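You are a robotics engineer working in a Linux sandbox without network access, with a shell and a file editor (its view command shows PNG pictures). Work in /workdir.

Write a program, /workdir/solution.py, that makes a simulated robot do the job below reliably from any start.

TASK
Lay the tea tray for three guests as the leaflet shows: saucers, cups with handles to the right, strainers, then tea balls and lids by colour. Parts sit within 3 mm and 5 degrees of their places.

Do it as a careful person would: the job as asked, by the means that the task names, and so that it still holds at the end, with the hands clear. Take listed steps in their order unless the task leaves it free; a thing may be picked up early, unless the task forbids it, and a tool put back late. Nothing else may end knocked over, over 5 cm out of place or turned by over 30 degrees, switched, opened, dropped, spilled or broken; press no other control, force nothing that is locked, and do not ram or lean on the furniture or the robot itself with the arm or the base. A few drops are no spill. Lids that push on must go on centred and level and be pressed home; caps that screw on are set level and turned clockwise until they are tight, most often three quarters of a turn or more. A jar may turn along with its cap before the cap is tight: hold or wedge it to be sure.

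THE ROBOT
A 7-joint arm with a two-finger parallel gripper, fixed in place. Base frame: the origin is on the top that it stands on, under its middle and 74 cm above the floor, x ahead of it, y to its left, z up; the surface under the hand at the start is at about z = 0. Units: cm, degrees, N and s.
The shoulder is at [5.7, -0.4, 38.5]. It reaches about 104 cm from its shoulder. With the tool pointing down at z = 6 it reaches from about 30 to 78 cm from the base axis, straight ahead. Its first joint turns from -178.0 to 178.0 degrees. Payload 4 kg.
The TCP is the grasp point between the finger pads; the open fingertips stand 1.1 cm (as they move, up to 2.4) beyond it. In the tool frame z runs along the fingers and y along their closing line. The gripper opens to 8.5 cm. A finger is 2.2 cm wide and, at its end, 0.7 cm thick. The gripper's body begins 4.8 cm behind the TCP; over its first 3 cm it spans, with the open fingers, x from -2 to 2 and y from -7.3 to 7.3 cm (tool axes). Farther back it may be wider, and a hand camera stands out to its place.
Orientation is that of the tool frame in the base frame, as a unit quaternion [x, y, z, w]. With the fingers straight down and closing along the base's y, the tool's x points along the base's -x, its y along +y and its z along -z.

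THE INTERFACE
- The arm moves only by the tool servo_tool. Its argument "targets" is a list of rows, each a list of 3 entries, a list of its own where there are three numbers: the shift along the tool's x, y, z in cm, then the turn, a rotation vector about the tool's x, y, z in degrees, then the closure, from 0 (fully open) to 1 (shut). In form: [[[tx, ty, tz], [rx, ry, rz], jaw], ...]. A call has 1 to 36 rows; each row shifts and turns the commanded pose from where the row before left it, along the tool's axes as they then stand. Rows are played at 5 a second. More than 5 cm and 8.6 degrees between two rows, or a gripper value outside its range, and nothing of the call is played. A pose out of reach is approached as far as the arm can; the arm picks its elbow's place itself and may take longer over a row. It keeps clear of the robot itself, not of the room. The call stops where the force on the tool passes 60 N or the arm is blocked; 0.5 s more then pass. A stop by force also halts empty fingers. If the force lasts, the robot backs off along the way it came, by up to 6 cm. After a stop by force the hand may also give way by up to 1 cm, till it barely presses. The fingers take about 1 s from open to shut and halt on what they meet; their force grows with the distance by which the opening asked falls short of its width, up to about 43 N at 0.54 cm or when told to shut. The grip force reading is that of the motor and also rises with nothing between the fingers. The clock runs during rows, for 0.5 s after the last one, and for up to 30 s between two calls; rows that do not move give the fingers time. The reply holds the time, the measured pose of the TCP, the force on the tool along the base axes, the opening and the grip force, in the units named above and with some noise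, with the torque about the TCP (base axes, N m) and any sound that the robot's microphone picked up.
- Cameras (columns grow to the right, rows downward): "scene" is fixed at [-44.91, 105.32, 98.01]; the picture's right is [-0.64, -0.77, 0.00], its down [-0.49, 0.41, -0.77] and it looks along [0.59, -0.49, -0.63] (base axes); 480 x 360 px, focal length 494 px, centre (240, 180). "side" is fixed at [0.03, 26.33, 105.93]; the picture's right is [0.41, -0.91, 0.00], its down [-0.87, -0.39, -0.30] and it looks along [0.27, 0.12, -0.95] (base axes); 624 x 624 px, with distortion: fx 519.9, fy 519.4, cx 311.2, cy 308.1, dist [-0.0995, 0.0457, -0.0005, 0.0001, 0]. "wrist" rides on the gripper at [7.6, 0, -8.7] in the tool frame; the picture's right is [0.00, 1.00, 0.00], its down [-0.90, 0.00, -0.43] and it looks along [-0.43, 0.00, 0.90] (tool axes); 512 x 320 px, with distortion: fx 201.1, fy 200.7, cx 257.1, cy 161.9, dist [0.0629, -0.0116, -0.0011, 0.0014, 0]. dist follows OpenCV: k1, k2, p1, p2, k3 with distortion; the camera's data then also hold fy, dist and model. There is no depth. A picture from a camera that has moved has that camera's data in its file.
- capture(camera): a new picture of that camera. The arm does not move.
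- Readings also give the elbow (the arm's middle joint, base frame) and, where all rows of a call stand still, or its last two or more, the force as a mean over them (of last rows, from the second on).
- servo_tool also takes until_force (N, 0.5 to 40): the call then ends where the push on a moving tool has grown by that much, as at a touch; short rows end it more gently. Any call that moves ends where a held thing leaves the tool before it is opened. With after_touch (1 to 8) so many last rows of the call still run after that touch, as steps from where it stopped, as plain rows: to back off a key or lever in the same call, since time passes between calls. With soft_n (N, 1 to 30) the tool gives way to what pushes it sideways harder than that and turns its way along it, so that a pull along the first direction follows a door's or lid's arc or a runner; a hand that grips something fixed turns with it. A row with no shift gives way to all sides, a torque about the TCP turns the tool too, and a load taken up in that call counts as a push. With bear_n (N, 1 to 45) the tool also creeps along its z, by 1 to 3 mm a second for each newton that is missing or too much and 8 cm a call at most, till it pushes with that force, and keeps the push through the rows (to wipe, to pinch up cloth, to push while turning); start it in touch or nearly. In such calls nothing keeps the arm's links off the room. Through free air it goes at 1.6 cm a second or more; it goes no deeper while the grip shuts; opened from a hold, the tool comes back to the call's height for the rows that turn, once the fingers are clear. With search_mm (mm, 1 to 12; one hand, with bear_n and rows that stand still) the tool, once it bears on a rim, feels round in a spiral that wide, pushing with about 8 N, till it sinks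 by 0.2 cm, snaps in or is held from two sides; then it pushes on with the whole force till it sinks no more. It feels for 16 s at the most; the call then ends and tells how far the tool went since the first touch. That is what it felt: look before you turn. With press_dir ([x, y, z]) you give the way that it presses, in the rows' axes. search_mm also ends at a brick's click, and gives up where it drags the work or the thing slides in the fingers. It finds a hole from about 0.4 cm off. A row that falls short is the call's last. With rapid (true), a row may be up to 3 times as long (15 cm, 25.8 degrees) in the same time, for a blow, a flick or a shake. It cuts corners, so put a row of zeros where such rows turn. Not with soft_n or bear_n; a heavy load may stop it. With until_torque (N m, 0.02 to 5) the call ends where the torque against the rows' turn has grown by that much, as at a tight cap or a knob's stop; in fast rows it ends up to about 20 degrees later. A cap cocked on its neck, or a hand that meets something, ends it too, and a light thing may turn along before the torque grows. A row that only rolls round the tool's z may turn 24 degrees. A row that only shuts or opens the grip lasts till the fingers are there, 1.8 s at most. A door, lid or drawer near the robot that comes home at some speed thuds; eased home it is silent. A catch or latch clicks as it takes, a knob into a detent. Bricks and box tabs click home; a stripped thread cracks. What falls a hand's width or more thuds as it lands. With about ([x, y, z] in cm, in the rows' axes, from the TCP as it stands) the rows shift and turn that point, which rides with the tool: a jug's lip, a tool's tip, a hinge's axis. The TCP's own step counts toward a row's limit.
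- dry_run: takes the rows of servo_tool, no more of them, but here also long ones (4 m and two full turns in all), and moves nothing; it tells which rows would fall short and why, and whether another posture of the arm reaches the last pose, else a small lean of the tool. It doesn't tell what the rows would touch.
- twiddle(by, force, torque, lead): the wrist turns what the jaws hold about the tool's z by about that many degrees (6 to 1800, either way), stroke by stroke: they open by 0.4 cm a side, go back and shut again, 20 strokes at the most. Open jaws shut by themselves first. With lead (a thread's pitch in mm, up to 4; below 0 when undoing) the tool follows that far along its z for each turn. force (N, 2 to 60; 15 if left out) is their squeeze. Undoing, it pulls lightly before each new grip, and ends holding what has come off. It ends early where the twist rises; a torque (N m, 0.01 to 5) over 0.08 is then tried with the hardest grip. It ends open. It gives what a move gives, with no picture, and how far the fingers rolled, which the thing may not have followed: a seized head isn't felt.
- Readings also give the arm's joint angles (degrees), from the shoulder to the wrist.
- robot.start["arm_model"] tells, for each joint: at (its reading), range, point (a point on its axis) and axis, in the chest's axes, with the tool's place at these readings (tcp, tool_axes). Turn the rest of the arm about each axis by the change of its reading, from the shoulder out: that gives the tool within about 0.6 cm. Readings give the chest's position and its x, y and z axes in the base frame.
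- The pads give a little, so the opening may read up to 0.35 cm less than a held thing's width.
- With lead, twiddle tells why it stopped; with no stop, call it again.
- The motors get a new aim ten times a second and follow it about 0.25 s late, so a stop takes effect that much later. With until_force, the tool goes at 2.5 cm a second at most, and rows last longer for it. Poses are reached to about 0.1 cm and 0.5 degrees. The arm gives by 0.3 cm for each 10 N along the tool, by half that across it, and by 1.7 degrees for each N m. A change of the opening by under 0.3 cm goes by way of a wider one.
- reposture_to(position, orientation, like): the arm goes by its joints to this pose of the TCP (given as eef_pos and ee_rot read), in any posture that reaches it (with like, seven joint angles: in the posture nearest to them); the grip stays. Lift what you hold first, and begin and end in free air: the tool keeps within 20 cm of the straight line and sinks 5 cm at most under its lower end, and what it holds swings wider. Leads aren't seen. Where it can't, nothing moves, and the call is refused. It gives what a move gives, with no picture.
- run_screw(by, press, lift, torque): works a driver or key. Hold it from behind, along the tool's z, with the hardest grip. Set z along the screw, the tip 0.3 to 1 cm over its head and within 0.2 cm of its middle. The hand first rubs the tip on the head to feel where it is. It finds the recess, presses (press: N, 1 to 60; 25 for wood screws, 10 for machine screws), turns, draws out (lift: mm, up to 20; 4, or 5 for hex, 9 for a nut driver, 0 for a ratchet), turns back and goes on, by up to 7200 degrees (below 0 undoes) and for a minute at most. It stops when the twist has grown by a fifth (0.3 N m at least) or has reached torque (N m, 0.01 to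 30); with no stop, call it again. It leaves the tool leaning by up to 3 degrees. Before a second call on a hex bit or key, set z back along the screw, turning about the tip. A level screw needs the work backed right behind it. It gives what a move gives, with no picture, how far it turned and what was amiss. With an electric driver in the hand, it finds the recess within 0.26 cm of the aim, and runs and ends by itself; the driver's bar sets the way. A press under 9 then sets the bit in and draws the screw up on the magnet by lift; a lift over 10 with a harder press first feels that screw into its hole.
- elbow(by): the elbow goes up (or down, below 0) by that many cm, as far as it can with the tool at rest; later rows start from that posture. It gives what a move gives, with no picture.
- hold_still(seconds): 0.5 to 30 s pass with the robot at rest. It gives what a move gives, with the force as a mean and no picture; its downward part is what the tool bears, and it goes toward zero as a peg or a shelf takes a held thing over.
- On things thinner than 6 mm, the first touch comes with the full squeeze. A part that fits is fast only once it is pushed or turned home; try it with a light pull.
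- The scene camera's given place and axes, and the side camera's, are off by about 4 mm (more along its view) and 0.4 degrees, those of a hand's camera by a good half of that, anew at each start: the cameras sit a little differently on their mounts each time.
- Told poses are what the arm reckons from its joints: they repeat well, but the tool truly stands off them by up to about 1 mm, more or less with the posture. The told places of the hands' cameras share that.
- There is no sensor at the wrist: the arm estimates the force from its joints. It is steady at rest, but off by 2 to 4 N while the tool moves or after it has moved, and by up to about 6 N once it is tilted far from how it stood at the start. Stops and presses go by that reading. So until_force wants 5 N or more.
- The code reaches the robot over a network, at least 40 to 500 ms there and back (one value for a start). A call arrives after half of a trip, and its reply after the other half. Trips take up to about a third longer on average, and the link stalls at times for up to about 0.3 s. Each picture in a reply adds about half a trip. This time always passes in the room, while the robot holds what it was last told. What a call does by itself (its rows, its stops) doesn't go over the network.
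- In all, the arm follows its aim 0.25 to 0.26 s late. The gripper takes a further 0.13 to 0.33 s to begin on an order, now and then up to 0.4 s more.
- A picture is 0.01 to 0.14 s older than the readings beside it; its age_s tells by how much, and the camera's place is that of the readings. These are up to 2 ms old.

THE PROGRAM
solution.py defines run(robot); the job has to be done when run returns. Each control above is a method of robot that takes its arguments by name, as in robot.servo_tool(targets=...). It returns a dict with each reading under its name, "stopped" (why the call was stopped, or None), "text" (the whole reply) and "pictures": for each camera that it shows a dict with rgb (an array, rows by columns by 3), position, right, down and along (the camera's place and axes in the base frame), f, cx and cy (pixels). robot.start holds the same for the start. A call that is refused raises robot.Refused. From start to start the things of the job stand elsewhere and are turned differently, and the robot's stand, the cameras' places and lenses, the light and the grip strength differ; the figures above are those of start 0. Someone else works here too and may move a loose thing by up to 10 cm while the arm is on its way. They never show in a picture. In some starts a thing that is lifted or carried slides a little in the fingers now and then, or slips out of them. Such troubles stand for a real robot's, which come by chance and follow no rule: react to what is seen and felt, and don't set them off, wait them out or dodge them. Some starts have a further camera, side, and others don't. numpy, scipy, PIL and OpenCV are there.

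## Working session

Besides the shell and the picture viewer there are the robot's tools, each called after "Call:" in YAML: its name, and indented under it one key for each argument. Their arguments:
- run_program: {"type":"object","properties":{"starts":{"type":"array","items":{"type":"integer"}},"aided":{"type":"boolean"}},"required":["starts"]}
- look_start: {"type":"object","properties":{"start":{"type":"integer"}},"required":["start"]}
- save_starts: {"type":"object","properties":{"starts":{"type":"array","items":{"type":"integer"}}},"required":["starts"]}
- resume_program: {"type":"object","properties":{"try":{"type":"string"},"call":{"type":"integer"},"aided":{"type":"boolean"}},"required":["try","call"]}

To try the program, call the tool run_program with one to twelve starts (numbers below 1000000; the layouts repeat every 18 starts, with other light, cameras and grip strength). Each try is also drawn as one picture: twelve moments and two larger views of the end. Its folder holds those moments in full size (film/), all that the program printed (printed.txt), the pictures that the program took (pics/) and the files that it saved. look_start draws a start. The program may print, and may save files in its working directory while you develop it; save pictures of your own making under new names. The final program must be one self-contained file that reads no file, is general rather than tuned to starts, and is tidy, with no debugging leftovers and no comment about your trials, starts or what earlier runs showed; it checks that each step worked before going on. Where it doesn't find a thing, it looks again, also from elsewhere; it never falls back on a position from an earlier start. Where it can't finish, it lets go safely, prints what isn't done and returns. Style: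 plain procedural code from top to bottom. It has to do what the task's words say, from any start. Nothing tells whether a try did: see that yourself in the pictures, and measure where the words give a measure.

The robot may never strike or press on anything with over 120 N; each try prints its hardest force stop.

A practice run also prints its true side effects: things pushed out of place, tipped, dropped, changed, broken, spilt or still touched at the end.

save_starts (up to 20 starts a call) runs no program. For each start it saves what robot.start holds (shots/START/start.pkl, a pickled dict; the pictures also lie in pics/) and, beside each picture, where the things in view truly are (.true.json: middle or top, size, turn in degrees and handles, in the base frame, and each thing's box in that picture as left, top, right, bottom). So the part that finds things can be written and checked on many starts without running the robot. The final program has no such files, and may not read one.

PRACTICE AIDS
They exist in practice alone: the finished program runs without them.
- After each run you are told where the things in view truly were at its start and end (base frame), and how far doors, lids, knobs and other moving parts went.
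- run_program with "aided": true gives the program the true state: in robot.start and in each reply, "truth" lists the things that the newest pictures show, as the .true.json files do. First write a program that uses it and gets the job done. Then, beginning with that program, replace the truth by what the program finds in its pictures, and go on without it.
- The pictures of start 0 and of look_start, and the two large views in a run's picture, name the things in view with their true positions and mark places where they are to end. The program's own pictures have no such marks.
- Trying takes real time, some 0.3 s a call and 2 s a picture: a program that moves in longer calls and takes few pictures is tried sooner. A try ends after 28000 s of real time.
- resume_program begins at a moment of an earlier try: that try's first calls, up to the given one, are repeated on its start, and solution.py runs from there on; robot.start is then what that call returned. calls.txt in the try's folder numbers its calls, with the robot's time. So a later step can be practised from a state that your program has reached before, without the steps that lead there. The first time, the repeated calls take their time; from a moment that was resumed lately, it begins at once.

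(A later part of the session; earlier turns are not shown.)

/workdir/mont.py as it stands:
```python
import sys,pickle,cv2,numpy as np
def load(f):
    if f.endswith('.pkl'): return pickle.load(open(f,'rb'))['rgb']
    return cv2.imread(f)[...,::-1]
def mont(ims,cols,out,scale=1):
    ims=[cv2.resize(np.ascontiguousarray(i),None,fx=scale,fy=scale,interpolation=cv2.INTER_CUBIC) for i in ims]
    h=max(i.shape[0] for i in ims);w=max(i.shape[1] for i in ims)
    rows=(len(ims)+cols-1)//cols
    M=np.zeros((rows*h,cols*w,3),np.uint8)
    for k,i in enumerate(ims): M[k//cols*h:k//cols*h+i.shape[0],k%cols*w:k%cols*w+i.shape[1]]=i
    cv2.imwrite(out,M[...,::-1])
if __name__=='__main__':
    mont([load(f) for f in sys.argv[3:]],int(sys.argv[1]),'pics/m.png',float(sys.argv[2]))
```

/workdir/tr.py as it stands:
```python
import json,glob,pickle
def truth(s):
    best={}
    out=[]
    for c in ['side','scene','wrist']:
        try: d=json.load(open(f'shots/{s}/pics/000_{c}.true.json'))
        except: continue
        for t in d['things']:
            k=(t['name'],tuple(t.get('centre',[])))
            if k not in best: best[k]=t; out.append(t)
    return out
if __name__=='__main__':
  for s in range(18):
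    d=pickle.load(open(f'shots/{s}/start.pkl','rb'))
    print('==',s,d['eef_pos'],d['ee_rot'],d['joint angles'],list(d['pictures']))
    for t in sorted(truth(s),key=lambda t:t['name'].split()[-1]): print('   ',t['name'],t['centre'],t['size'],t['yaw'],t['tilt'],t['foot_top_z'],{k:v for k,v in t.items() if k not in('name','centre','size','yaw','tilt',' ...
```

```bash
cd /workdir && cat src/p2.py
```

```text
# ---------------------------------------------------------------- pictures

def revolved(*profile):
    return np.vstack([circle(r, h) for r, h in profile])


def ball_points(radius, count):
    return revolved(*[(radius * np.cos(a), radius * np.sin(a))
                      for a in np.linspace(-1.5, 1.5, count)])


HANDLE_LINE = [(2.9, 0, 6.0), (4.3, 0, 5.95), (5.08, 0, 5.2), (5.08, 0, 3.4), (4.3, 0, 2.6), (2.9, 0, 2.3)]
# What the camera sees of a part: convex pieces for its outline, and rims (radius, height,
# +1 if the part lies within that circle, -1 if it lies round it).
PIECES = {"saucer": [revolved((4.4, 1.92), (4.4, 2.0), (2.2, 0.55)), revolved((2.5, 0), (2.5, 0.45))],
          "cup": [revolved((2.1, 0), (3.0, 1.4), (3.0, 7.2))]
          + [np.vstack([ball_points(0.38, 7)[::4] + end for end in ends])
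             for ends in zip(HANDLE_LINE, HANDLE_LINE[1:])],
          "strainer": [revolved((2.9, 3.4), (2.9, 4.45)), revolved((2.55, 0), (2.55, 3.4))],
          "ball": [ball_points(1.3, 21)[::2] + [0, 0, 1.3]],
          "lid": [revolved((2.9, 0.85), (2.95, 1.05), (2.1, 1.6), (0.6, 1.85)),
                  revolved((0.55, 1.85), (0.77, 2.5), (0.77, 3.05), (0.5, 3.4))]}
RIMS = {"cup": [(2.64, 7.2, -1)], "strainer": [(2.3, 4.5, -1), (2.85, 4.5, 1)]}
# Each colour's hue window and full strength, in the plane of log(R / G) and log(G / B).
HUES = {"red": ((-45, -25, 25, 42), 0.6), "bamboo": ((38, 50, 64, 72), 0.6),
        "yellow": ((58, 70, 92, 104), 0.65), "green": ((95, 108, 165, 180), 0.24)}
PAINT = {"red": (1, -0.6, -0.4), "yellow": (0.3, 0.5, -0.8), "green": (-1.2, 1.8, -0.6)}
RING_RADIUS, RING_HEIGHT, RING_WIDTH, RING_RISE = 2.8, 0.75, 0.55, 0.4


def chroma(rgb):
    logs = np.log(rgb + 4)
    return logs[..., :2] - logs[..., 1:]


def grey_of(pictures):
    """The colour cast of a camera, from the grey things in its pictures."""
    rgb = np.vstack([cv2.blur(p["rgb"], (3, 3))[::3, ::3].reshape(-1, 3) for p in pictures]).astype(float)
    tints = chroma(rgb)
    return np.median(tints[(np.linalg.norm(tints, axis=1) < 0.35) & (rgb.mean(1) > 45)], axis=0)


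def make_view(picture, grey):
    told = shift(*picture["position"])
    told[:3, :3] = Rotation.from_matrix(
        np.stack([picture["right"], picture["down"], picture["along"]], 1)).as_matrix()
    raw = picture["rgb"].astype(np.float32)
    tint = chroma(cv2.GaussianBlur(raw, (0, 0), 0.9)) - grey
    hue, strength = bearing(tint), np.linalg.norm(tint, axis=-1)
    tones = {name: np.float32(np.interp(hue, window, [0, 1, 1, 0])
                              * np.clip(1.25 * strength / full - 0.25, 0, 1))
             for name, (window, full) in HUES.items()}
    tones[None] = np.log(cv2.GaussianBlur(raw.min(-1), (0, 0), 0.6) + 8)
    return SimpleNamespace(
        picture=picture, told=told, pose=told, rgb=cv2.GaussianBlur(raw, (0, 0), 0.6), tones=tones,
        balance=np.exp([-grey[0], 0, grey[1]]),
        focal=np.array([picture["f"], picture.get("fy", picture["f"])]),
        centre=np.array([picture["cx"], picture["cy"]]),
        dist=np.array(picture.get("dist", np.zeros(5)), float),
        free=np.pad(np.ones(np.array(raw.shape[:2]) - 4, np.float32), 2))


def project(view, points, pose=None):
    local = apply(inverse(view.pose if pose is None else pose), points)
    depth = np.maximum(local[..., 2], 1e-3)
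    x, y = local[..., 0] / depth, local[..., 1] / depth
    k1, k2, p1, p2, k3 = view.dist
    r2 = np.minimum(x * x + y * y, 3.0)
    gain = 1 + r2 * (k1 + r2 * (k2 + r2 * k3))
    x, y = np.clip(x, -9, 9), np.clip(y, -9, 9)
    bent = np.stack([x * gain + 2 * p1 * x * y + p2 * (r2 + 2 * x * x),
                     y * gain + 2 * p2 * x * y + p1 * (r2 + 2 * y * y)], -1)
    return bent * view.focal + view.centre


def point_at(view, pixel, height):
    """Where the sight line through a pixel meets a level plane."""
    matrix = np.array([[view.focal[0], 0, view.centre[0]], [0, view.focal[1], view.centre[1]], [0, 0, 1]])
    line = cv2.undistortPoints(np.array([[pixel]], float), matrix, view.dist).ravel()
    line = view.pose[:3, :3] @ np.r_[line, 1]
    return view.pose[:3, 3] + line * (height - view.pose[2, 3]) / min(line[2], -0.05)


def sample(image, pixels):
    grid = np.asarray(pixels, np.float32)
    grid = grid[None] if grid.ndim == 2 else grid
    values = cv2.remap(image, grid, None, cv2.INTER_LINEAR) if grid.size else np.zeros(0)
    return values.reshape(np.shape(pixels)[:-1] + image.shape[2:])


def masked(view, blocks):
    """The view's free pixels without those that these blocks on the hand cover."""
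    covered = np.zeros(view.free.shape, np.uint8)
    for block in blocks:
        hull = cv2.convexHull(project(view, apply(view.tool, block)).round().astype(np.int32))
        cv2.fillConvexPoly(covered, hull, 1)
    return view.free * (cv2.dilate(covered, np.ones((9, 9), np.uint8)) == 0)


def wrist_view(job, picture, tool, gap):
    """A view that knows where the hand is in it: `frame` leaves out its palm, `free` all of it."""
    view = make_view(picture, job.grey)
    view.pose, view.tool, view.gap = view.told @ job.mount, tool, gap
    view.frame = masked(view, [[(x, y, z) for x in (-2, 2) for y in (-3, 3) for z in (-5.5, -7)]])
    blocks = []
    for side in (-1, 1):
        balls = finger_balls(gap, side)
        pad, links = balls[balls[:, 3] == 0, :3], balls[balls[:, 3] > 0, :3]
        root = pad[pad[:, 2] < pad[:, 2].min() + 0.1]
        knuckle = [(x, side * y, z) for x in (-2, 2)
                   for y, z in ((gap / 2 + 0.2, fingertip(gap) - 4.3), (1.0, -7.0))]
        blocks += [pad, np.vstack([root, knuckle, links + [0.6, side, 0], links - [0.6, 0, 0]])]
    view.free = view.frame * masked(view, blocks)
    return view


def look(job):
    picture = job.robot.capture(camera="wrist")["pictures"]["wrist"]
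    return wrist_view(job, picture, tool_pose(job), job.now["finger_gap"])


# ---------------------------------------------------------------- fitting shapes to edges

def normals_of(pixels, ahead):
    along = unit(ahead - pixels)
    return np.stack([along[:, 1], -along[:, 0]], 1)


def rim_points(view, pose, radius, height, side):
    points = circle(radius, height, 60)
    pixels = project(view, apply(pose, points))
    normals = normals_of(np.roll(pixels, 1, 0), np.roll(pixels, -1, 0))
    return points, normals * side * np.sign((normals * (pixels - pixels.mean(0))).sum())


def outline(view, kind, pose):
    """Points on a part's visible edges, in its frame, with normals in the picture that point off it."""
    hulls = []
    for piece in PIECES[kind]:
        pixels = project(view, apply(pose, piece))
        order = cv2.convexHull(pixels.astype(np.float32), returnPoints=False).ravel()
        order = np.r_[order, order[0]]
        hulls.append((piece[order], pixels[order], normals_of(pixels[order[:-1]], pixels[order[1:]])))
    eye = apply(inverse(pose), view.pose[:3, 3])
    steepness = unit(eye - [0, 0, HEIGHT[kind]])[2]
    found = []
    for piece, pixels, normals in hulls:
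        marks = np.r_[0, np.cumsum(np.linalg.norm(np.diff(pixels, axis=0), axis=1))]
        places = np.linspace(0, marks[-1], int(np.clip(marks[-1] / 2.5, 16, 160)), endpoint=False)
        index = np.minimum(np.searchsorted(marks, places, side="right") - 1, len(normals) - 1)
        points = np.stack([np.interp(places, marks, piece[:, i]) for i in range(3)], 1)
        probes = project(view, apply(pose, points)) + 1.5 * normals[index]
        free = np.ones(len(points), bool)
        if kind in RIMS and steepness > 0.5:  # from above, a glossy wall mirrors what it stands on
            free = (points[:, 2] > HEIGHT[kind] - 0.5) | (np.hypot(points[:, 0], points[:, 1]) > 3.4)
        for other, corners, outward in hulls:
            if other is not piece:
                free &= (probes @ outward.T - (corners[:-1] * outward).sum(1)).max(1) > 0.5
        found.append((points[free], normals[index][free]))
    if steepness > 0.3:
        found += [rim_points(view, pose, *rim) for rim in RIMS.get(kind, [])]
    return np.vstack([p for p, _ in found]), np.vstack([n for _, n in found])


def in_sight(view, points, blockers):
    """Which points are in the picture and hidden by neither the hand nor a solid."""
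    pixels, local = project(view, points), apply(inverse(view.tool), points)
    between_pads = (np.abs(local[:, 1]) < view.gap / 2 + 0.2) & (local[:, 2] > -2.5)
    seen = np.where(between_pads, sample(view.frame, pixels), sample(view.free, pixels)) > 0.99
    if blockers:
        steps = np.r_[0.5:4:0.35, 4:14:0.7][:, None, None]
        rays = points + steps * unit(view.pose[:3, 3] - points)
        seen &= (distance(blockers, rays) > np.minimum(0.08 * steps[..., 0] - 0.05, 0.25)).all(0)
    return seen


def strongest(scores, offsets, reach):
    """Offset and height of the best peak in each row, nearer ones preferred."""
    inner = scores[:, 1:-1]
    peaks = (inner >= scores[:, :-2]) & (inner >= scores[:, 2:])
    best = (inner * peaks * np.exp(-0.7 * (offsets[1:-1] / reach) ** 2)).argmax(1) + 1
    left, top, right = (scores[np.arange(len(best)), best + k] for k in (-1, 0, 1))
    part = np.clip((left - right) / np.minimum(2 * (left - 2 * top + right), -1e-6), -0.5, 0.5)
    return offsets[best] + part * (offsets[1] - offsets[0]), top * peaks.any(1)


def find_edges(view, part, pixels, normals, reach):
    """How far along each normal the part's edge is, and how clear it is, from 0 to 1."""
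    offsets = np.arange(-reach - 0.5, reach + 0.6, 0.5)

    def along(image, extra):
        return sample(image, pixels[:, None] + (offsets + extra)[:, None] * normals[:, None])

    change = along(view.rgb, -0.75) - along(view.rgb, 0.75)
    scores = np.linalg.norm(change, axis=-1)
    if part.colour:
        tone = view.tones[part.colour]
        drop = np.maximum(along(tone, -0.8), along(tone, -2.0)) - 0.8 * along(tone, 3.0)
        paint = np.maximum((change * view.balance) @ PAINT[part.colour], 0)
        scores = scores ** 0.6 * (3 * paint) ** 0.4 * np.clip(7 * drop - 0.3, 0, 1)
    elif part.kind == "saucer":
        scores = np.maximum(change.min(-1), 0) * 1.7
    offset, top = strongest(scores, offsets, reach)
    return offset, np.clip(top / 12, 0, 1)


def leeway(view, pose):
    """The pixels that count as one unit of misfit: more than one where a thing is near."""
    return max(1, view.focal[0] / np.linalg.norm(view.pose[:3, 3] - pose[:3, 3]) / 10)


def solve(residuals, weights, values, spread, scale):
    """Two robust Gauss-Newton steps; `spread` says how far each value may be from zero."""
    for _ in range(2):
        now = residuals(values)
        slopes = np.stack([(residuals(values + 0.01 * e) - now) / 0.01 for e in np.eye(len(values))], 1)
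        weight = weights / (1 + (now / scale) ** 2) / (2 * scale) ** 2
        matrix = slopes.T @ (slopes * weight[:, None]) + np.diag(1 / spread ** 2)
        values = values - np.linalg.solve(matrix, slopes.T @ (weight * now) + values / spread ** 2)
    return values


def fit(part, guess, views, spread, reaches=(8, 5, 3, 2), blockers=(), axes=np.eye(4)):
    """The pose near `guess` that puts the part's outline on edges, and how well it does.

    `spread` is how far the pose may shift (cm) and turn (degrees) along `axes`. The score is
    the share of the visible outline that lies on edges; `seen` counts whole outlines in sight.
    """
    frame = axes.copy()
    frame[:3, 3] = apply(guess, [0, 0, HEIGHT[part.kind] / 2])
    within = inverse(frame) @ guess

    def posed(values):
        return frame @ shift(*values[:3]) @ turn(*values[3:]) @ within

    def matches(reach):
        pose, found, seen = posed(values), [], 0
        for view in views:
            if sample(view.free, project(view, apply(pose, PIECES[part.kind][0][::9]))).max() > 0:
                points, normals = outline(view, part.kind, pose)
                keep = in_sight(view, apply(pose, points), blockers)
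                if keep.mean() > 0.2:
                    points, normals, seen = points[keep], normals[keep], seen + keep.mean()
                    pixels = project(view, apply(pose, points))
                    offset, weight = find_edges(view, part, pixels, normals, reach)
                    found.append((view, points, normals / leeway(view, frame),
                                  pixels + offset[:, None] * normals, weight))
        return found, seen

    def residuals(trial):
        pose = posed(trial)
        return np.concatenate([((project(view, apply(pose, points)) - edges) * normals).sum(1)
                               for view, points, normals, edges, _ in pairs])

    values, spread = np.zeros(6), np.array(spread, float)
    for reach in reaches:
        pairs, seen = matches(reach)
        if not pairs:
            return SimpleNamespace(pose=guess, score=0.0, seen=0.0)
        weights = np.concatenate([pair[4] for pair in pairs])
        values = solve(residuals, weights, values, spread, max(0.5, reach / 4))
    score = np.mean(np.minimum(1.5 * weights, 1) * np.exp(-(residuals(values) / 1.3) ** 2))
    return SimpleNamespace(pose=posed(values), score=score, seen=seen)


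def ring_matches(view, tray, reach, blockers=()):
    """Points on the tray's three dark rings, their normals, where they show, and how clearly."""
    rims = [rim_points(view, tray @ shift(x), RING_RADIUS, RING_HEIGHT, 1) for x in RING_X]
    points = np.vstack([rim[0] + [x, 0, 0] for rim, x in zip(rims, RING_X)])
    normals = np.vstack([rim[1] for rim in rims])
    world = apply(tray, points)
    pixels = project(view, world)
    outward = unit(points - np.repeat(RING_X, 60)[:, None] * [1, 0, 0] - RING_HEIGHT * UP)
    half = sum(np.abs(((project(view, apply(tray, points + step)) - pixels) * normals).sum(1))
               for step in (outward * RING_WIDTH / 2, UP * RING_RISE / 2))[:, None]
    offsets = np.arange(-reach - 0.5, reach + 0.6, 0.5)
    red = np.ascontiguousarray(view.rgb[..., 0])

    def along(extra):
        return sample(red, pixels[:, None] + (offsets + extra)[..., None] * normals[:, None])

    blur = 1 + half / 4
    inner, outer = along(-half - blur) - along(-half + blur), along(half + blur) - along(half - blur)
    scores = np.sqrt(np.maximum(inner, 0) * np.maximum(outer, 0))
    offset, top = strongest(scores, offsets, reach)
    keep = in_sight(view, world, blockers)
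    return (points, normals / leeway(view, tray), pixels + offset[:, None] * normals,
            np.clip(top / 12, 0, 1) * keep, keep)


def fit_tray(job, guess, views, spread, reaches, blockers=()):
    """Fit the tray's pose (x, y, z, turn) and, with six more spreads, the camera's seat."""
    def poses(values):
        seat = shift(*values[4:7]) @ turn(*values[7:]) if len(values) > 4 else np.eye(4)
        return guess @ shift(*values[:3]) @ turn(z=values[3]), job.mount @ seat

    def residuals(trial):
        tray, mount = poses(trial)
        return np.concatenate([((project(view, apply(tray, points), view.told @ mount) - edges)
                                * normals).sum(1) for view, (points, normals, edges, *_) in zip(views, pairs)])

    values, spread = np.zeros(len(spread)), np.array(spread, float)
    for reach in reaches:
        tray, mount = poses(values)
        for view in views:
            view.pose = view.told @ mount
        pairs = [ring_matches(view, tray, reach, blockers) for view in views]
        weights = np.concatenate([pair[3] for pair in pairs])
        values = solve(residuals, weights, values, spread, max(0.5, reach / 4))
    count = sum(pair[4].sum() for pair in pairs)
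    score = np.sum(np.minimum(1.5 * weights, 1) * np.exp(-(residuals(values) / 1.3) ** 2)) / max(count, 1)
    tray, mount = poses(values)
    return SimpleNamespace(pose=tray, mount=mount, score=score, seen=count / 60)
```

```bash
cd /workdir && cat src/p3.py
```

```text
# ---------------------------------------------------------------- finding things

# Two circles on or round each part; the first shows more of its colour than the second.
# Height, first radius, second radius.
BANDS = {"cup": (7.2, 2.8, 1.9), "lid": (1.1, 2.2, 3.7), "strainer": (4.5, 2.6, 2.0),
         "saucer": (2.0, 3.8, 4.9), "ball": (1.3, 0.6, 2.1)}
LYING_BANDS = (3.0, 2.0, 6.0)
# Where the camera looks: x and y from the tray, distance, and its bearing from the tray's x.
TRAY_VIEWS = [(0, -4, 32, 90), (-3, 0, 23, 180), (3, 0, 23, 0)]
TABLE_VIEWS = [(32, 6, 34, 20), (32, -4, 32, 110), (0, -20, 32, 90), (-28, -10, 32, 160),
               (-30, 4, 34, 90)]
WIDER_VIEWS = [(-40, 8, 40, 150), (-35, -25, 38, 120), (-12, -16, 28, 180), (15, -14, 28, 20),
               (42, -16, 38, 60), (42, 16, 38, 60), (24, 0, 28, 70)]
GOOD = 0.55  # the least score of a fit that is believed
STIFF = 1e-3


def level_grid(xs, ys):
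    return np.stack([*np.meshgrid(xs, ys), np.zeros((len(ys), len(xs)))], -1)


def spot_tray(views):
    """The best match of the tray's shape to what is bamboo in the pictures, and its score."""
    points = level_grid(np.arange(-60, 105, 0.5), np.arange(-100, 100, 0.5)) + [0, 0, 2.2]
    bamboo = np.max([sample(view.tones["bamboo"] * view.free, project(view, points))
                     for view in views], axis=0)
    patch = level_grid(*[np.arange(-20, 20.1, 0.5)] * 2)
    best = 0, None
    for angle in range(0, 180, 3):
        over = (np.abs(apply(turn(z=-angle), patch)[..., :2]) - TRAY_HALF).max(-1)
        inside, rim, margin = over < 0, (over < 0) & (over > -1.2), (over > 0.6) & (over < 2.6)
        kernel = (inside / inside.sum() + rim / rim.sum()) / 2 - margin / margin.sum()
        scores = cv2.filter2D(bamboo, -1, np.float32(kernel), borderType=cv2.BORDER_CONSTANT)
        if scores.max() > best[0]:
            x, y, _ = points.reshape(-1, 3)[scores.argmax()]
            pose = shift(x, y, MAT_TOP) @ turn(z=angle)
            best = scores.max(), pose if pose[:2, 1] @ [x, y] > 0 else pose @ turn(z=180)
    return best


def spots(job, views, colour, bands):
    """Free places on the table where the pictures show these bands, the clearest first."""
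    pitch, (height, *radii) = 0.3, bands
    points = apply(job.room, level_grid(np.arange(-56, 62, pitch), np.arange(-44, 31, pitch)))
    steps = [(circle(radius / pitch, 0, 12)[:, 1::-1]).round().astype(int) for radius in radii]
    scores = []
    for ground in (0, MAT_TOP):
        layer = points + [0, 0, ground + height]
        votes, count = 0, 4
        for view in views:
            pixels = project(view, layer)
            image, free = sample(view.tones[colour], pixels), sample(view.free, pixels)
            free *= np.minimum(1, 32 / np.linalg.norm(layer - view.pose[:3, 3], axis=-1)) ** 3
            for first, second in zip(*steps):
                weight = np.minimum(np.roll(free, first, (0, 1)), np.roll(free, second, (0, 1)))
                rise = np.roll(image, first, (0, 1)) - np.roll(image, second, (0, 1))
                votes, count = votes + weight * np.clip(3 * rise, -1, 1), count + weight
        scores.append(votes / count)
    best = np.max(scores, axis=0)
    peaks = (best >= cv2.dilate(best, np.ones((13, 13)))) & (best > 0.2)
    places = points[peaks] + np.outer(np.argmax(scores, axis=0)[peaks], [0, 0, MAT_TOP])
    places = places[np.argsort(-best[peaks])]
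    return places[distance(obstacles(job), places + [0, 0, 1.3]) > 0.35]


def blockers_for(job, part, pose):
    """The solids that may hide a part at this pose."""
    near = [other for other in job.parts if other is not part and other.pose is not None
            and flat_gap(other.pose[:3, 3], pose[:3, 3]) < 16]
    return [solid for other in near for solid in part_solids(other)]


def aim_handle(part, pose, views):
    """Turn a cup about its axis so that its handle covers the most of its colour."""
    angles = np.arange(0, 360, 4)
    line = np.vstack([np.linspace(a, b, 4) for a, b in zip(HANDLE_LINE[1:-2], HANDLE_LINE[2:-1])])
    points = np.array([apply(pose @ turn(z=angle), line) for angle in angles])
    body = [box(pose @ turn(z=angle), ((-2.2, -2.2, 0), (2.2, 2.2, 7.2))) for angle in (0, 30, 60)]
    scores = 0
    for view in views:
        steps = np.arange(-9, 9, 0.7)[:, None, None, None]
        clear = distance(body, points + steps * unit(view.pose[:3, 3] - points)).min(0) > 0.2
        pixels = project(view, points)
        tone = sample(view.tones[part.colour], pixels)
        scores = scores + ((tone - 0.3) * clear * sample(view.free, pixels)).sum(1)
    return pose @ turn(z=angles[np.argmax(scores)])


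def upright(pose, height):
    """The same pose with the axis straight up and the foot at this height."""
    return shift(*pose[:2, 3], height) @ turn(z=bearing(pose[:3, 0]))


def fit_standing(job, part, guess, views):
    """Fit a part that stands on the table, on the mat, or aslant on its edge."""
    blockers = blockers_for(job, part, guess)
    twist = 8 if part.kind == "cup" else STIFF
    if part.kind == "ball":
        return fit(part, guess, views, [1, 1, 0.3, STIFF, STIFF, STIFF], (5, 3, 2), blockers)
    if part.kind == "cup":
        guess = aim_handle(part, guess, views)
    free = fit(part, guess, views, [1.5, 1.5, 0.7, 12, 12, twist], (7, 5, 3, 2), blockers, guess)
    if free.score < GOOD / 2:
        return free
    if part.kind == "cup":
        free = fit(part, aim_handle(part, free.pose, views), views, [1, 1, 0.7, 12, 12, twist],
                   (4, 2, 2), blockers, free.pose)
    top = apply(free.pose, [0, 0, BANDS[part.kind][0]])
    ground = MAT_TOP * (top[2] - BANDS[part.kind][0] > MAT_TOP / 2)
    level = fit(part, shift(*top[:2], ground) @ turn(z=bearing(free.pose[:3, 0])), views,
                [1, 1, STIFF, STIFF, STIFF, twist], (4, 2, 2), blockers)
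    return free if tilt_of(free.pose) > 7.5 and free.score > level.score + 0.02 else level


def fit_lying(job, part, place, views):
    """Fit a cup that lies on its side."""
    blockers, fits = blockers_for(job, part, shift(*place)), []
    for angle in range(0, 360, 30):
        found = SimpleNamespace(pose=shift(*place + 3 * UP) @ turn(z=angle) @ turn(y=90) @ shift(z=-3.6))
        for reaches in ((12, 8, 5), (5, 3, 2)):
            guess = aim_handle(part, found.pose, views)
            axes = turn(z=bearing(guess[:3, 2]))
            found = fit(part, guess, views, [2, 2, 0.3, 8, 3, 20], reaches, blockers, axes)
        fits.append(found)
    return max(fits, key=lambda found: found.score)


def believed(found):
    return found.score > GOOD and found.seen > 0.5


def find_parts(job, views):
    """Look through the pictures for every part whose place is not known."""
    for part in job.parts:
        if part.pose is not None:
            continue
        places = spots(job, views, part.colour, BANDS[part.kind])[:5]
        fits = [fit_standing(job, part, shift(*place), views) for place in places]
        if part.kind == "cup" and not any(found.score > 0.7 for found in fits):
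            places = spots(job, views, part.colour, LYING_BANDS)[:3]
            fits += [fit_lying(job, part, place, views) for place in places]
        fits = [found for found in fits if believed(found)]
        if fits:
            part.pose = max(fits, key=lambda found: found.score * found.seen / (found.seen + 0.3)).pose


def look_from(job, point, distance, side=None):
    travel(job, view_pose(job, point, distance, side))
    return look(job)


def look_round(job, places):
    views = []
    for x, y, distance, side in places:
        try:
            views.append(look_from(job, apply(job.room, [x, y, 2]), distance,
                                   side + bearing(job.room[:3, 0])))
        except Trouble as trouble:
            print(f"One view is left out: {trouble}.")
    return views


def find_tray(job):
    """Find the tray in the first pictures, or else with the wrist camera, round the base."""
    views = [make_view(picture, grey_of([picture])) for picture in job.robot.start["pictures"].values()]
    score, pose = spot_tray(views)
    for around in (0, 40, -40, 80, -80):
        if score > 0.4:
            break
        here = polar(tool_pose(job))
        there = np.array([around, 36, 30, 0, 0, 0])
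        follow(job, [[from_polar(*values) for values in np.linspace(here, there, 20)]])
        score, pose = spot_tray([look(job)])
    if score <= 0.4:
        raise Trouble("the tray is not to be seen")
    job.tray, job.room = pose, shift(z=-MAT_TOP) @ pose


def survey(job):
    """Fit the tray and the wrist camera's seat, then find every part."""
    find_tray(job)
    views = look_round(job, TRAY_VIEWS[:1])
    score, pose = spot_tray(views)
    job.tray = fit_tray(job, pose if score > 0.4 else job.tray, views, [2, 2, STIFF, 4], (10, 7, 4, 2)).pose
    if flat_gap(job.tray[:3, 3], job.room[:3, 3]) < 4:
        job.room = shift(z=-MAT_TOP) @ job.tray
    views += look_round(job, TRAY_VIEWS[1:] + TABLE_VIEWS)
    job.grey = grey_of([view.picture for view in views])
    found = fit_tray(job, job.tray, views, [2, 2, STIFF, 3] + [0.3] * 3 + [0.4] * 3, (6, 4, 3, 2, 2))
    if found.score < 0.6:
        raise Trouble("the tray's rings do not show clearly")
    job.tray, job.mount = found.pose, found.mount
    views = [wrist_view(job, view.picture, view.tool, FULL_GAP) for view in views]
    find_parts(job, views)
    search(job, views, WIDER_VIEWS)


def search(job, views, places):
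    """Look from one place after another until every part is found."""
    for place in places:
        if all(part.pose is not None for part in job.parts):
            return
        views = views + look_round(job, [place])
        find_parts(job, views)
```

```bash
cd /workdir && cat src/p4.py; cat src/devlog.py; cat lg.sh; cat dev.py
```

```text
# ---------------------------------------------------------------- choosing grips

# The opening on the way in, the width that is held, and the height of the fingertips on the part.
OPENING = {"saucer": FULL_GAP, "cup": 7.8, "strainer": 7.2, "ball": 4.2, "lid": 3.4}
WIDTH = {"saucer": 8.35, "cup": 6.0, "strainer": 5.8, "ball": 2.6, "lid": 1.54}
TIPS = {"saucer": 1.15, "cup": 4.3, "strainer": 3.75, "ball": 0.85, "lid": 2.0}
LEANS = {"saucer": (0, 10, 20, 30), "cup": (-24, -12, 0, 12, 24), "strainer": (-24, -12, 0, 12, 24),
         "ball": (-24, -12, 0, 12, 24), "lid": (-24, -12, 0, 12, 24)}
SAUCER_CHORD = 1.35  # a saucer is wider than the hand opens, so it is held this far off its middle
SAUCER_RUN = 1.0  # the fingers come down this much farther out and then slide in
SIDES = np.arange(0, 360, 6)
# Each part rests on the one named, with its foot this far above that one's, and sinks in so deep.
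RESTS = {"saucer": ("tray", TRAY_FLOOR, 0.45), "cup": ("saucer", 0.8, 1.2),
         "strainer": ("cup", 3.8, 3.4), "ball": ("strainer", 0.3, 4.2), "lid": ("strainer", 3.85, 0.65)}


def grasp(kind, side, lean):
    """The tool's pose in a part's frame."""
    x, edge = (-SAUCER_CHORD, -1.1) if kind == "saucer" else (0, 0)
    bite = 1.5 if kind == "cup" else 0.5
    return (turn(z=side) @ shift(x, 0, TIPS[kind] + bite) @ hand_down(0, lean)
            @ shift(edge, 0, bite - fingertip(WIDTH[kind])))


def way_out(kind, tools, axis, height):
    """Tool poses, from the grasp on, that take the open fingers off a part."""
    back = -unit(np.cross(tools[..., :3, 1], -axis)) * (SAUCER_RUN if kind == "saucer" else 0)
    ways = np.array([tools] * 4)
    for way, share in zip(ways[1:], (0, 0.3, 1)):
        way[..., :3, 3] += back + share * height * axis
    return ways


def effort(job, part, pose, grasps):
    """How hard it is to hold a part at this pose by each grasp; 10 and more cannot be done."""
    solids = obstacles(job, [part]) + ([box(pose, HANDLE_BOX)] if part.kind == "cup" else [])
    ways = way_out(part.kind, pose @ grasps, pose[:3, 2] if tilt_of(pose) < 45 else UP, 6)
    cost = np.max([strain(way) for way in ways], axis=0)
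    fine = cost < 10
    balls = hand_balls(WIDTH[part.kind], OPENING[part.kind])
    room = np.min([clearance(solids, balls, way[fine]) for way in ways[[0, 1, 2, 3]]], axis=0)
    cost[fine] += 1.5 * np.maximum(1.2 - room, 0) ** 2 + 0.05 * np.maximum(3 - room, 0) + 10 * (room < -0.1)
    return cost


def choose_grasp(job, part, goal):
    """The best grasp that serves both where the part is and at its goal, and its cost."""
    leans = LEANS[part.kind]
    grasps = np.array([grasp(part.kind, side, lean) for lean in leans for side in SIDES])
    here, there = (effort(job, part, pose, grasps).reshape(len(leans), -1) for pose in (part.pose, goal))
    if part.kind == "cup":
        there += 0.5 * (np.abs(wrap(SIDES)) > 90)  # the camera does not see the handle
    else:
        there = there.min(1, keepdims=True)
    cost = here + there + np.abs(leans)[:, None] / 40
    return grasps[cost.argmin()], cost.min()


# ---------------------------------------------------------------- taking and setting down

def rise(job):
    """Go straight up until the hand and what it holds are well clear."""
    balls = hand_balls(job.now["finger_gap"])
    if job.held:
        balls = np.vstack([balls, part_balls(job.held.kind, job.grip)])
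    poses = np.array([shift(z=height) @ tool_pose(job) for height in range(14)])
    room = np.minimum(clearance(obstacles(job), balls, poses), 2.2) - np.arange(14) / 100
    if room.argmax():
        move(job, poses[room.argmax()], 1.2)


def check_hold(job):
    if abs(job.now["finger_gap"] - WIDTH[job.held.kind] + 0.1) > 0.6:
        raise Trouble(f"the {job.held.kind} is not in the fingers")


def refit(job, part, view):
    """Fit a part that has not been touched since it was last seen."""
    twist = 5 if part.kind == "cup" else STIFF
    tilt = 3 if tilt_of(part.pose) > 1 and part.kind != "ball" else STIFF
    lift = 0.05 if tilt == STIFF else 0.15
    axes = swing_to(UP, part.pose[:3, 2])
    return fit(part, part.pose, [view], [0.7, 0.7, lift, tilt, tilt, twist], (10, 6, 3, 2),
               blockers_for(job, part, part.pose), axes)


def take(job, part, hold):
    """Go over a part, look at it once more, grip it and lift it."""
    kind, axis = part.kind, part.pose[:3, 2] if tilt_of(part.pose) < 45 else UP
    travel(job, way_out(kind, part.pose @ hold, axis, 6)[-1], OPENING[kind])
    found = refit(job, part, look(job))
    if not believed(found):
        part.pose = None
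        raise Trouble(f"the {kind} is not where it was")
    part.pose = found.pose
    way = way_out(kind, part.pose @ hold, axis, 6)[::-1]
    if play(job, paced([tool_pose(job), *way[:3]], 0.5) + paced(way[2:], 0.2) + [way[3]], until_force=8):
        raise Trouble(f"the fingers met something on the way to the {kind}")
    set_gap(job, 0)
    job.held, job.grip = part, inverse(tool_pose(job)) @ part.pose
    job.grip[1, 3] -= apply(job.grip, [0, 0, TIPS[kind] + 0.5])[1]
    check_hold(job)
    rise(job)
    check_hold(job)


def see_held(job, view):
    """Measure how the part lies in the fingers."""
    part, tool = job.held, view.tool
    twist = 3 if part.kind == "cup" else STIFF
    tilt = STIFF if part.kind == "ball" else 2
    axes = swing_to(tool[:3, 2], -(tool @ job.grip)[:3, 2]) @ tool
    found = fit(part, tool @ job.grip, [view], [0.5, 0.2, 0.4, tilt / 2, tilt, twist], (12, 7, 4, 2, 2), (), axes)
    if found.score < 0.4:
        raise Trouble(f"the {part.kind} does not show in the fingers")
    job.grip = inverse(tool) @ found.pose
    part.pose = found.pose
    return found


def goal_of(job, kind, place):
    """Where a part belongs, going by what it is to rest on."""
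    below, height, _ = RESTS[kind]
    foot = apply(job.tray, [RING_X[place], 0, 0]) if below == "tray" else job.laid[below, place].pose[:3, 3]
    return shift(*foot + height * UP) @ turn(z=bearing(job.tray[:3, 0]))


def see_support(job, kind, place, view):
    """Measure what the part in the hand is to rest on."""
    below = RESTS[kind][0]
    if below == "tray":
        blockers = [solid for part in job.parts if part.kind == "saucer" and part.pose is not None
                    for solid in part_solids(part)]
        found = fit_tray(job, job.tray, [view], [0.5, 0.5, STIFF, 0.3], (8, 5, 3, 2), blockers)
    else:
        found = refit(job, job.laid[below, place], view)
    if found.score < GOOD or found.seen < 0.3:
        raise Trouble(f"the {below} is not where it was")
    if below == "tray":
        job.tray = found.pose
    else:
        job.laid[below, place].pose = found.pose
    return found


def tool_for(job, goal, side=None):
    """The tool pose that puts the held part at the goal; a round part is turned to suit the hand."""
    part = job.held
    if part.kind == "cup":
        return goal @ inverse(job.grip)
    hold = inverse(job.grip)
    hold = turn(z=-bearing(hold[:3, 0])) @ hold
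    if side is None:
        holds = np.array([turn(z=side) @ hold for side in SIDES])
        side = SIDES[effort(job, part, goal, holds).argmin()] + bearing(goal[:3, 0])
    return shift(*goal[:3, 3]) @ turn(z=side) @ hold


def let_go(job):
    """Open the fingers and draw them off the part."""
    part, tool = job.held, tool_pose(job)
    part.pose, job.held = tool @ job.grip, None
    set_gap(job, OPENING[part.kind])
    way = way_out(part.kind, tool, UP, 6)
    follow(job, [way[:3]], 0.5)
    move(job, way[3])


def lay(job, place):
    """Carry the held part to its place, seat it and let go."""
    part = job.held
    kind, depth = part.kind, RESTS[part.kind][2]
    over = shift(z=depth + 0.4)
    tool = tool_for(job, over @ goal_of(job, kind, place) if kind == "ball" else goal_of(job, kind, place))
    if kind == "ball":
        tool = inverse(over) @ tool
    side = bearing(tool[:3, 0])
    back = -unit(tool[:3, 0] * [1, 1, 0]) * (7 if kind == "saucer" else 4.5)
    balls = np.vstack([hand_balls(WIDTH[kind]), part_balls(kind, job.grip)])
    spots = np.array([shift(*back + height * UP) @ over @ tool for height in np.arange(12) + (5 if kind == "saucer" else 2)])
    room = np.minimum(clearance(obstacles(job), balls, spots), 2.2) - np.arange(12) / 100
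    travel(job, spots[room.argmax()])
    check_hold(job)
    view = look(job)
    see_held(job, view)
    see_support(job, kind, place, view)
    above = over @ tool_for(job, goal_of(job, kind, place), side)
    follow(job, [[tool_pose(job), shift(z=tool_pose(job)[2, 3] - above[2, 3]) @ above, shift(z=1) @ above]], 2)
    check_hold(job)
    see_held(job, look(job))
    seat = tool_for(job, goal_of(job, kind, place), side)
    if kind == "ball":
        lowest = apply(seat, hand_balls(WIDTH[kind])[:, :3])[:, 2].min()
        move(job, shift(z=job.laid["strainer", place].pose[2, 3] + HEIGHT["strainer"] + 0.25 - lowest) @ seat, 0.4)
    else:
        move(job, over @ seat, 0.4)
        stopped = play(job, paced([tool_pose(job), shift(z=0.5) @ seat], 0.25)
                       + paced([shift(z=0.5) @ seat, shift(z=-0.9) @ seat], 0.1), until_force=6)
        job.touch = stopped, tool_pose(job)[2, 3] - seat[2, 3]
    let_go(job)
    part.pose = goal_of(job, kind, place)
    job.laid[kind, place] = part
    view = look(job)
    if kind != "ball":
        found = refit(job, part, view)
        if believed(found):
            part.pose = found.pose


def recover(job):
    """Get clear after a mishap and find again whatever is lost."""
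    if job.held and abs(job.now["finger_gap"] - WIDTH[job.held.kind] + 0.1) > 0.6:
        job.held.pose, job.held = None, None
    if job.held:
        raise Trouble("still held")
    spot = tool_pose(job)[:3, 3] * [1, 1, 0] + 2 * UP
    set_gap(job, FULL_GAP)
    rise(job)
    side = bearing(tool_pose(job)[:3, 0])
    views = [look_from(job, spot, 28, side + swing) for swing in (0, 90)]
    for part in job.parts:
        if part.pose is not None and all(part is not p for p in job.laid.values()):
            found = fit(part, part.pose, views, [0.3, 0.3, 0.1, 1, 1, 2], (3, 2), blockers_for(job, part, part.pose))
            if found.seen > 0.5 and found.score < GOOD:
                part.pose = None
    find_parts(job, views)
    search(job, views, TRAY_VIEWS[:1] + TABLE_VIEWS + WIDER_VIEWS)


def do_step(job, kind, place):
    free = [part for part in job.parts if part.kind == kind and part.colour in (None, COLOURS[place])
            and part.pose is not None and all(part is not p for p in job.laid.values())]
    goal = goal_of(job, kind, place)
    if kind == "ball":
        goal = shift(z=4.2) @ goal
    plans = [choose_grasp(job, part, goal) for part in free]
    best = int(np.argmin([cost for _, cost in plans]))
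    take(job, free[best], plans[best][0])
    lay(job, place)


def run(robot):
    parts = [SimpleNamespace(kind=kind, colour=None if kind in ("saucer", "strainer") else colour, pose=None)
             for kind in BANDS for colour in COLOURS]
    job = SimpleNamespace(robot=robot, now=robot.start, jaw=0.0, held=None, grip=None, parts=parts, laid={},
                          mount=np.eye(4), grey=grey_of([robot.start["pictures"]["wrist"]]))
    survey(job)
    for kind in RESTS:
        for place in range(3):
            for attempt in range(4):
                try:
                    do_step(job, kind, place)
                    break
                except Trouble:
                    recover(job)


# ---------------------------------------------------------------- development log
import pickle, time, traceback
np.set_printoptions(precision=2, suppress=True, linewidth=170)
LOG, OUT, STATE = [], open('log.txt', 'w'), {}
def say(*a):
    print(*a, file=OUT); OUT.flush()
def name(p): return f"{p.colour or ''} {p.kind}"
def err(part, pose, things=None):
    things = STATE.get('truth') if things is None else things
    if not things or pose is None: return ''
    c = apply(pose, [1.25 * (part.kind == 'cup'), 0, HEIGHT[part.kind] / 2])
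    ts = [t for t in things if t['name'].split()[-1] == part.kind and (not part.colour or t['name'].startswith(part.colour))]
    if not ts: return 'no truth'
    t = min(ts, key=lambda t: np.linalg.norm(c - t['centre']))
    s = f"err {c - t['centre']} tilt {tilt_of(pose):.1f}/{t['tilt']}"
    return s + (f" yaw {wrap(bearing(pose[:3, 0]) - t['yaw']):.1f}" if part.kind == 'cup' else '')
def look(job):
    reply = job.robot.capture(camera="wrist"); p = dict(reply["pictures"]["wrist"])
    STATE['truth'] = reply.get('truth'); STATE['job'] = job
    p.update(tool=tool_pose(job), truth=reply.get('truth'), gap=job.now["finger_gap"], mount=job.mount, grey=job.grey,
             tray=getattr(job, 'tray', None), room=getattr(job, 'room', None), grip=job.grip, held=job.held and job.parts.index(job.held) if False else None,
             parts=[(q.kind, q.colour, q.pose, q is job.held) for q in job.parts])
    pickle.dump(p, open(f'v{len(LOG):03d}.pkl', 'wb')); LOG.append(0)
    return wrist_view(job, p, tool_pose(job), job.now["finger_gap"])
def hook(fn, after=None, before=None):
    if fn not in globals(): return
    old = globals()[fn]
    def new(*a, **k):
        if before: before(*a, **k)
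        try: r = old(*a, **k)
        except Trouble as e:
            if not getattr(e, 'said', 0): say(f'!! {fn}: {e}'); e.said = 1
            raise
        if after: after(r, *a, **k)
        return r
    globals()[fn] = new
def fs(r): return f"v{len(LOG) - 1} score {r.score:.2f} seen {r.seen:.2f}"
hook('refit', lambda r, job, part, *a, **k: say('   refit', name(part), fs(r), 'moved', r.pose[:3, 3] - part.pose[:3, 3], err(part, r.pose)))
hook('see_held', lambda r, job, *a, **k: say('   held', fs(r), 'dgrip', job.grip[:3, 3] - STATE['g'][:3, 3], turn_of(job.grip @ inverse(STATE['g'])), err(job.held, job.held.pose), 'gap', job.now['finger_gap']),
     lambda job, *a, **k: STATE.update(g=job.grip))
hook('see_support', lambda r, job, kind, *a: kind == 'saucer' and say('   tray', fs(r), job.tray[:3, 3], round(bearing(job.tray[:3, 0]), 2)))
hook('choose_grasp', lambda r, job, part, *a, **k: say(' plan', name(part), part.pose[:3, 3], 'cost %.2f' % r[1], 'polar', polar(part.pose @ r[0]).round()))
hook('take', lambda r, job, part, *a: say('   took, gap', job.now['finger_gap'], 'force', job.now['grip_force'], 't', job.now['time']), lambda job, part, *a: say('TAKE', name(part)))
hook('let_go', None, lambda job, *a: say('   release', getattr(job, 'touch', None), job.now['force'], polar(tool_pose(job)).round()))
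hook('survey', lambda r, job: say('survey', job.mount[:3, 3], turn_of(job.mount), job.tray[:3, 3], [name(p) for p in job.parts if p.pose is None]))
hook('travel'); hook('lay')
_run = run
def run(robot):
    t0 = time.process_time()
    try: _run(robot)
    except Exception: say(traceback.format_exc()); print(traceback.format_exc()[-600:])
    say('cpu', time.process_time() - t0)
for d in $(ls -d runs/$1*); do echo "== $d"; grep -v '^  File\|^ *[~^]*$\|^    try: \|^ plan  s' $d/log.txt | sed 's/stopped in row [0-9]*: //; s/; the commanded pose is now the measured one//; s/the force on the tool changed by as much as was asked/touch/; s/np.float64//g; s/  */ /g'; done
import pickle,glob,sys,time,json
exec(''.join(open(f'src/{n}.py').read() for n in ('p1','p2','p3','p4') if glob.glob(f'src/{n}.py')))
from mont import mont
from tr import truth
np.set_printoptions(precision=2,suppress=True,linewidth=170)
def load_views(d,s):
    ps=pickle.load(open(d+'/views.pkl','rb'));g=grey_of(ps);vs=[]
    t=[t for t in truth(s%18) if 'tray' in t['name']][0]
    room=shift(*t['centre'][:2])@turn(z=t['yaw'])
    job=SimpleNamespace(held=None,parts=[],room=room,tray=room@shift(z=0.9),mount=np.eye(4),grey=g)
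    for p in ps:
        vs.append(wrist_view(job,p,p['tool'],8.5))
    return job,vs
def crop(view,pts3,size=300,pad=1.25,centre=None,gain=1.4,extra=None):
    uv=project(view,pts3);lo,hi=uv.min(0),uv.max(0);c=(lo+hi)/2;k=size/((hi-lo).max()*pad+6)
    im=cv2.warpAffine(view.rgb,np.array([[k,0,size/2-k*c[0]],[0,k,size/2-k*c[1]]]),(size,size),flags=cv2.INTER_CUBIC)
    im=np.clip(im*gain,0,255).astype(np.uint8)
    ok=sample(view.free,uv)>0.99
    for p,o in zip(uv,ok): cv2.circle(im,tuple(((p-c)*k+size/2).round().astype(int).tolist()),1,(0,255,255) if o else (255,0,255),-1)
    return im
def show(view,kind,pose,size=300):
    return crop(view,apply(pose,outline(view,kind,pose)[0]),size)
def true_parts(things):
    out=[]
    for t in things:
        n=t['name'];k=n.split()[-1]
        if k not in RADIUS: continue
        c=n.split()[0] if n.split()[0] in COLOURS else None
        pose=shift(*t['centre'])@turn(z=t['yaw'] if k=='cup' else 0)@shift(-1.25 if k=='cup' else 0,0,-HEIGHT[k]/2)
        out.append(SimpleNamespace(kind=k,colour=c,pose=pose,tilt=t['tilt'] if k!='ball' else 0,t=t))
    return out
def calib(job,vs):
    r=fit_tray(job,job.tray,vs,[2,2,.03,3,.3,.3,.4,.4,.4,.4],(6,4,3,2,2));job.tray=r.pose;job.mount=r.mount
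    for v in vs:v.pose=v.told@job.mount
def new_parts():
    return [SimpleNamespace(kind=k,colour=c if k not in('saucer','strainer') else None,pose=None) for k in ('cup','lid','saucer','strainer','ball') for c in COLOURS]
def compare(job,T,vs,brief=False):
    for p in job.parts:
        if p.pose is None: print('  ',p.kind,p.colour,'MISSING');continue
        c=apply(p.pose,[1.25*(p.kind=='cup'),0,HEIGHT[p.kind]/2])
        q=min([q for q in T if q.kind==p.kind and q.colour==p.colour],key=lambda q:flat_gap(q.t['centre'],c))
        r=fit(p,p.pose,vs,[STIFF]*6,(2,),blockers_for(job,p,p.pose));e=c-q.t['centre']
        dy=round(wrap(bearing(p.pose[:3,0])-q.t['yaw'])) if p.kind=='cup' else 0
        if not brief or np.abs(e).max()>.3 or q.tilt>0 or tilt_of(p.pose)>1 or abs(dy)>3 or r.score<.7 or r.seen<1.2:
            print('  ',p.kind,p.colour,e,'tilt',round(tilt_of(p.pose)),q.tilt,'yaw',dy,'score',round(r.score,2),'seen',round(r.seen,1))
def rec(d,n):
    p=pickle.load(open(f'{d}/v{n:03d}.pkl','rb'))
    job=SimpleNamespace(mount=p['mount'],grey=p['grey'],tray=p['tray'],room=p['room'],grip=p['grip'],held=None,laid={},now={'finger_gap':p['gap']})
    job.parts=[SimpleNamespace(kind=k,colour=c,pose=q) for k,c,q,h in p['parts']]
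    for x,(k,c,q,h) in zip(job.parts,p['parts']):
        if h: job.held=x;x.pose=p['tool']@job.grip
    return job,wrist_view(job,p,p['tool'],p['gap'])
def overlay(job,v,k=2,gain=1.3):
    im=cv2.resize(np.clip(v.picture['rgb']*gain,0,255).astype(np.uint8),None,fx=k,fy=k,interpolation=cv2.INTER_CUBIC)
    def dots(w,col,bl=()):
        ok=in_sight(v,w,bl)
        for q in project(v,w)[ok]: cv2.circle(im,tuple(((q+.5)*k-.5).round().astype(int).tolist()),0 if k<2 else 1,col,-1)
    for p in job.parts:
        if p.pose is not None and apply(inverse(v.pose),middle(p))[2]>3: dots(apply(p.pose,outline(v,p.kind,p.pose)[0]),(0,255,255),blockers_for(job,p,p.pose))
    if job.tray is not None:
        for x in RING_X: dots(apply(job.tray,circle(RING_RADIUS,RING_HEIGHT,30)+[x,0,0]),(255,0,255))
    return im
```

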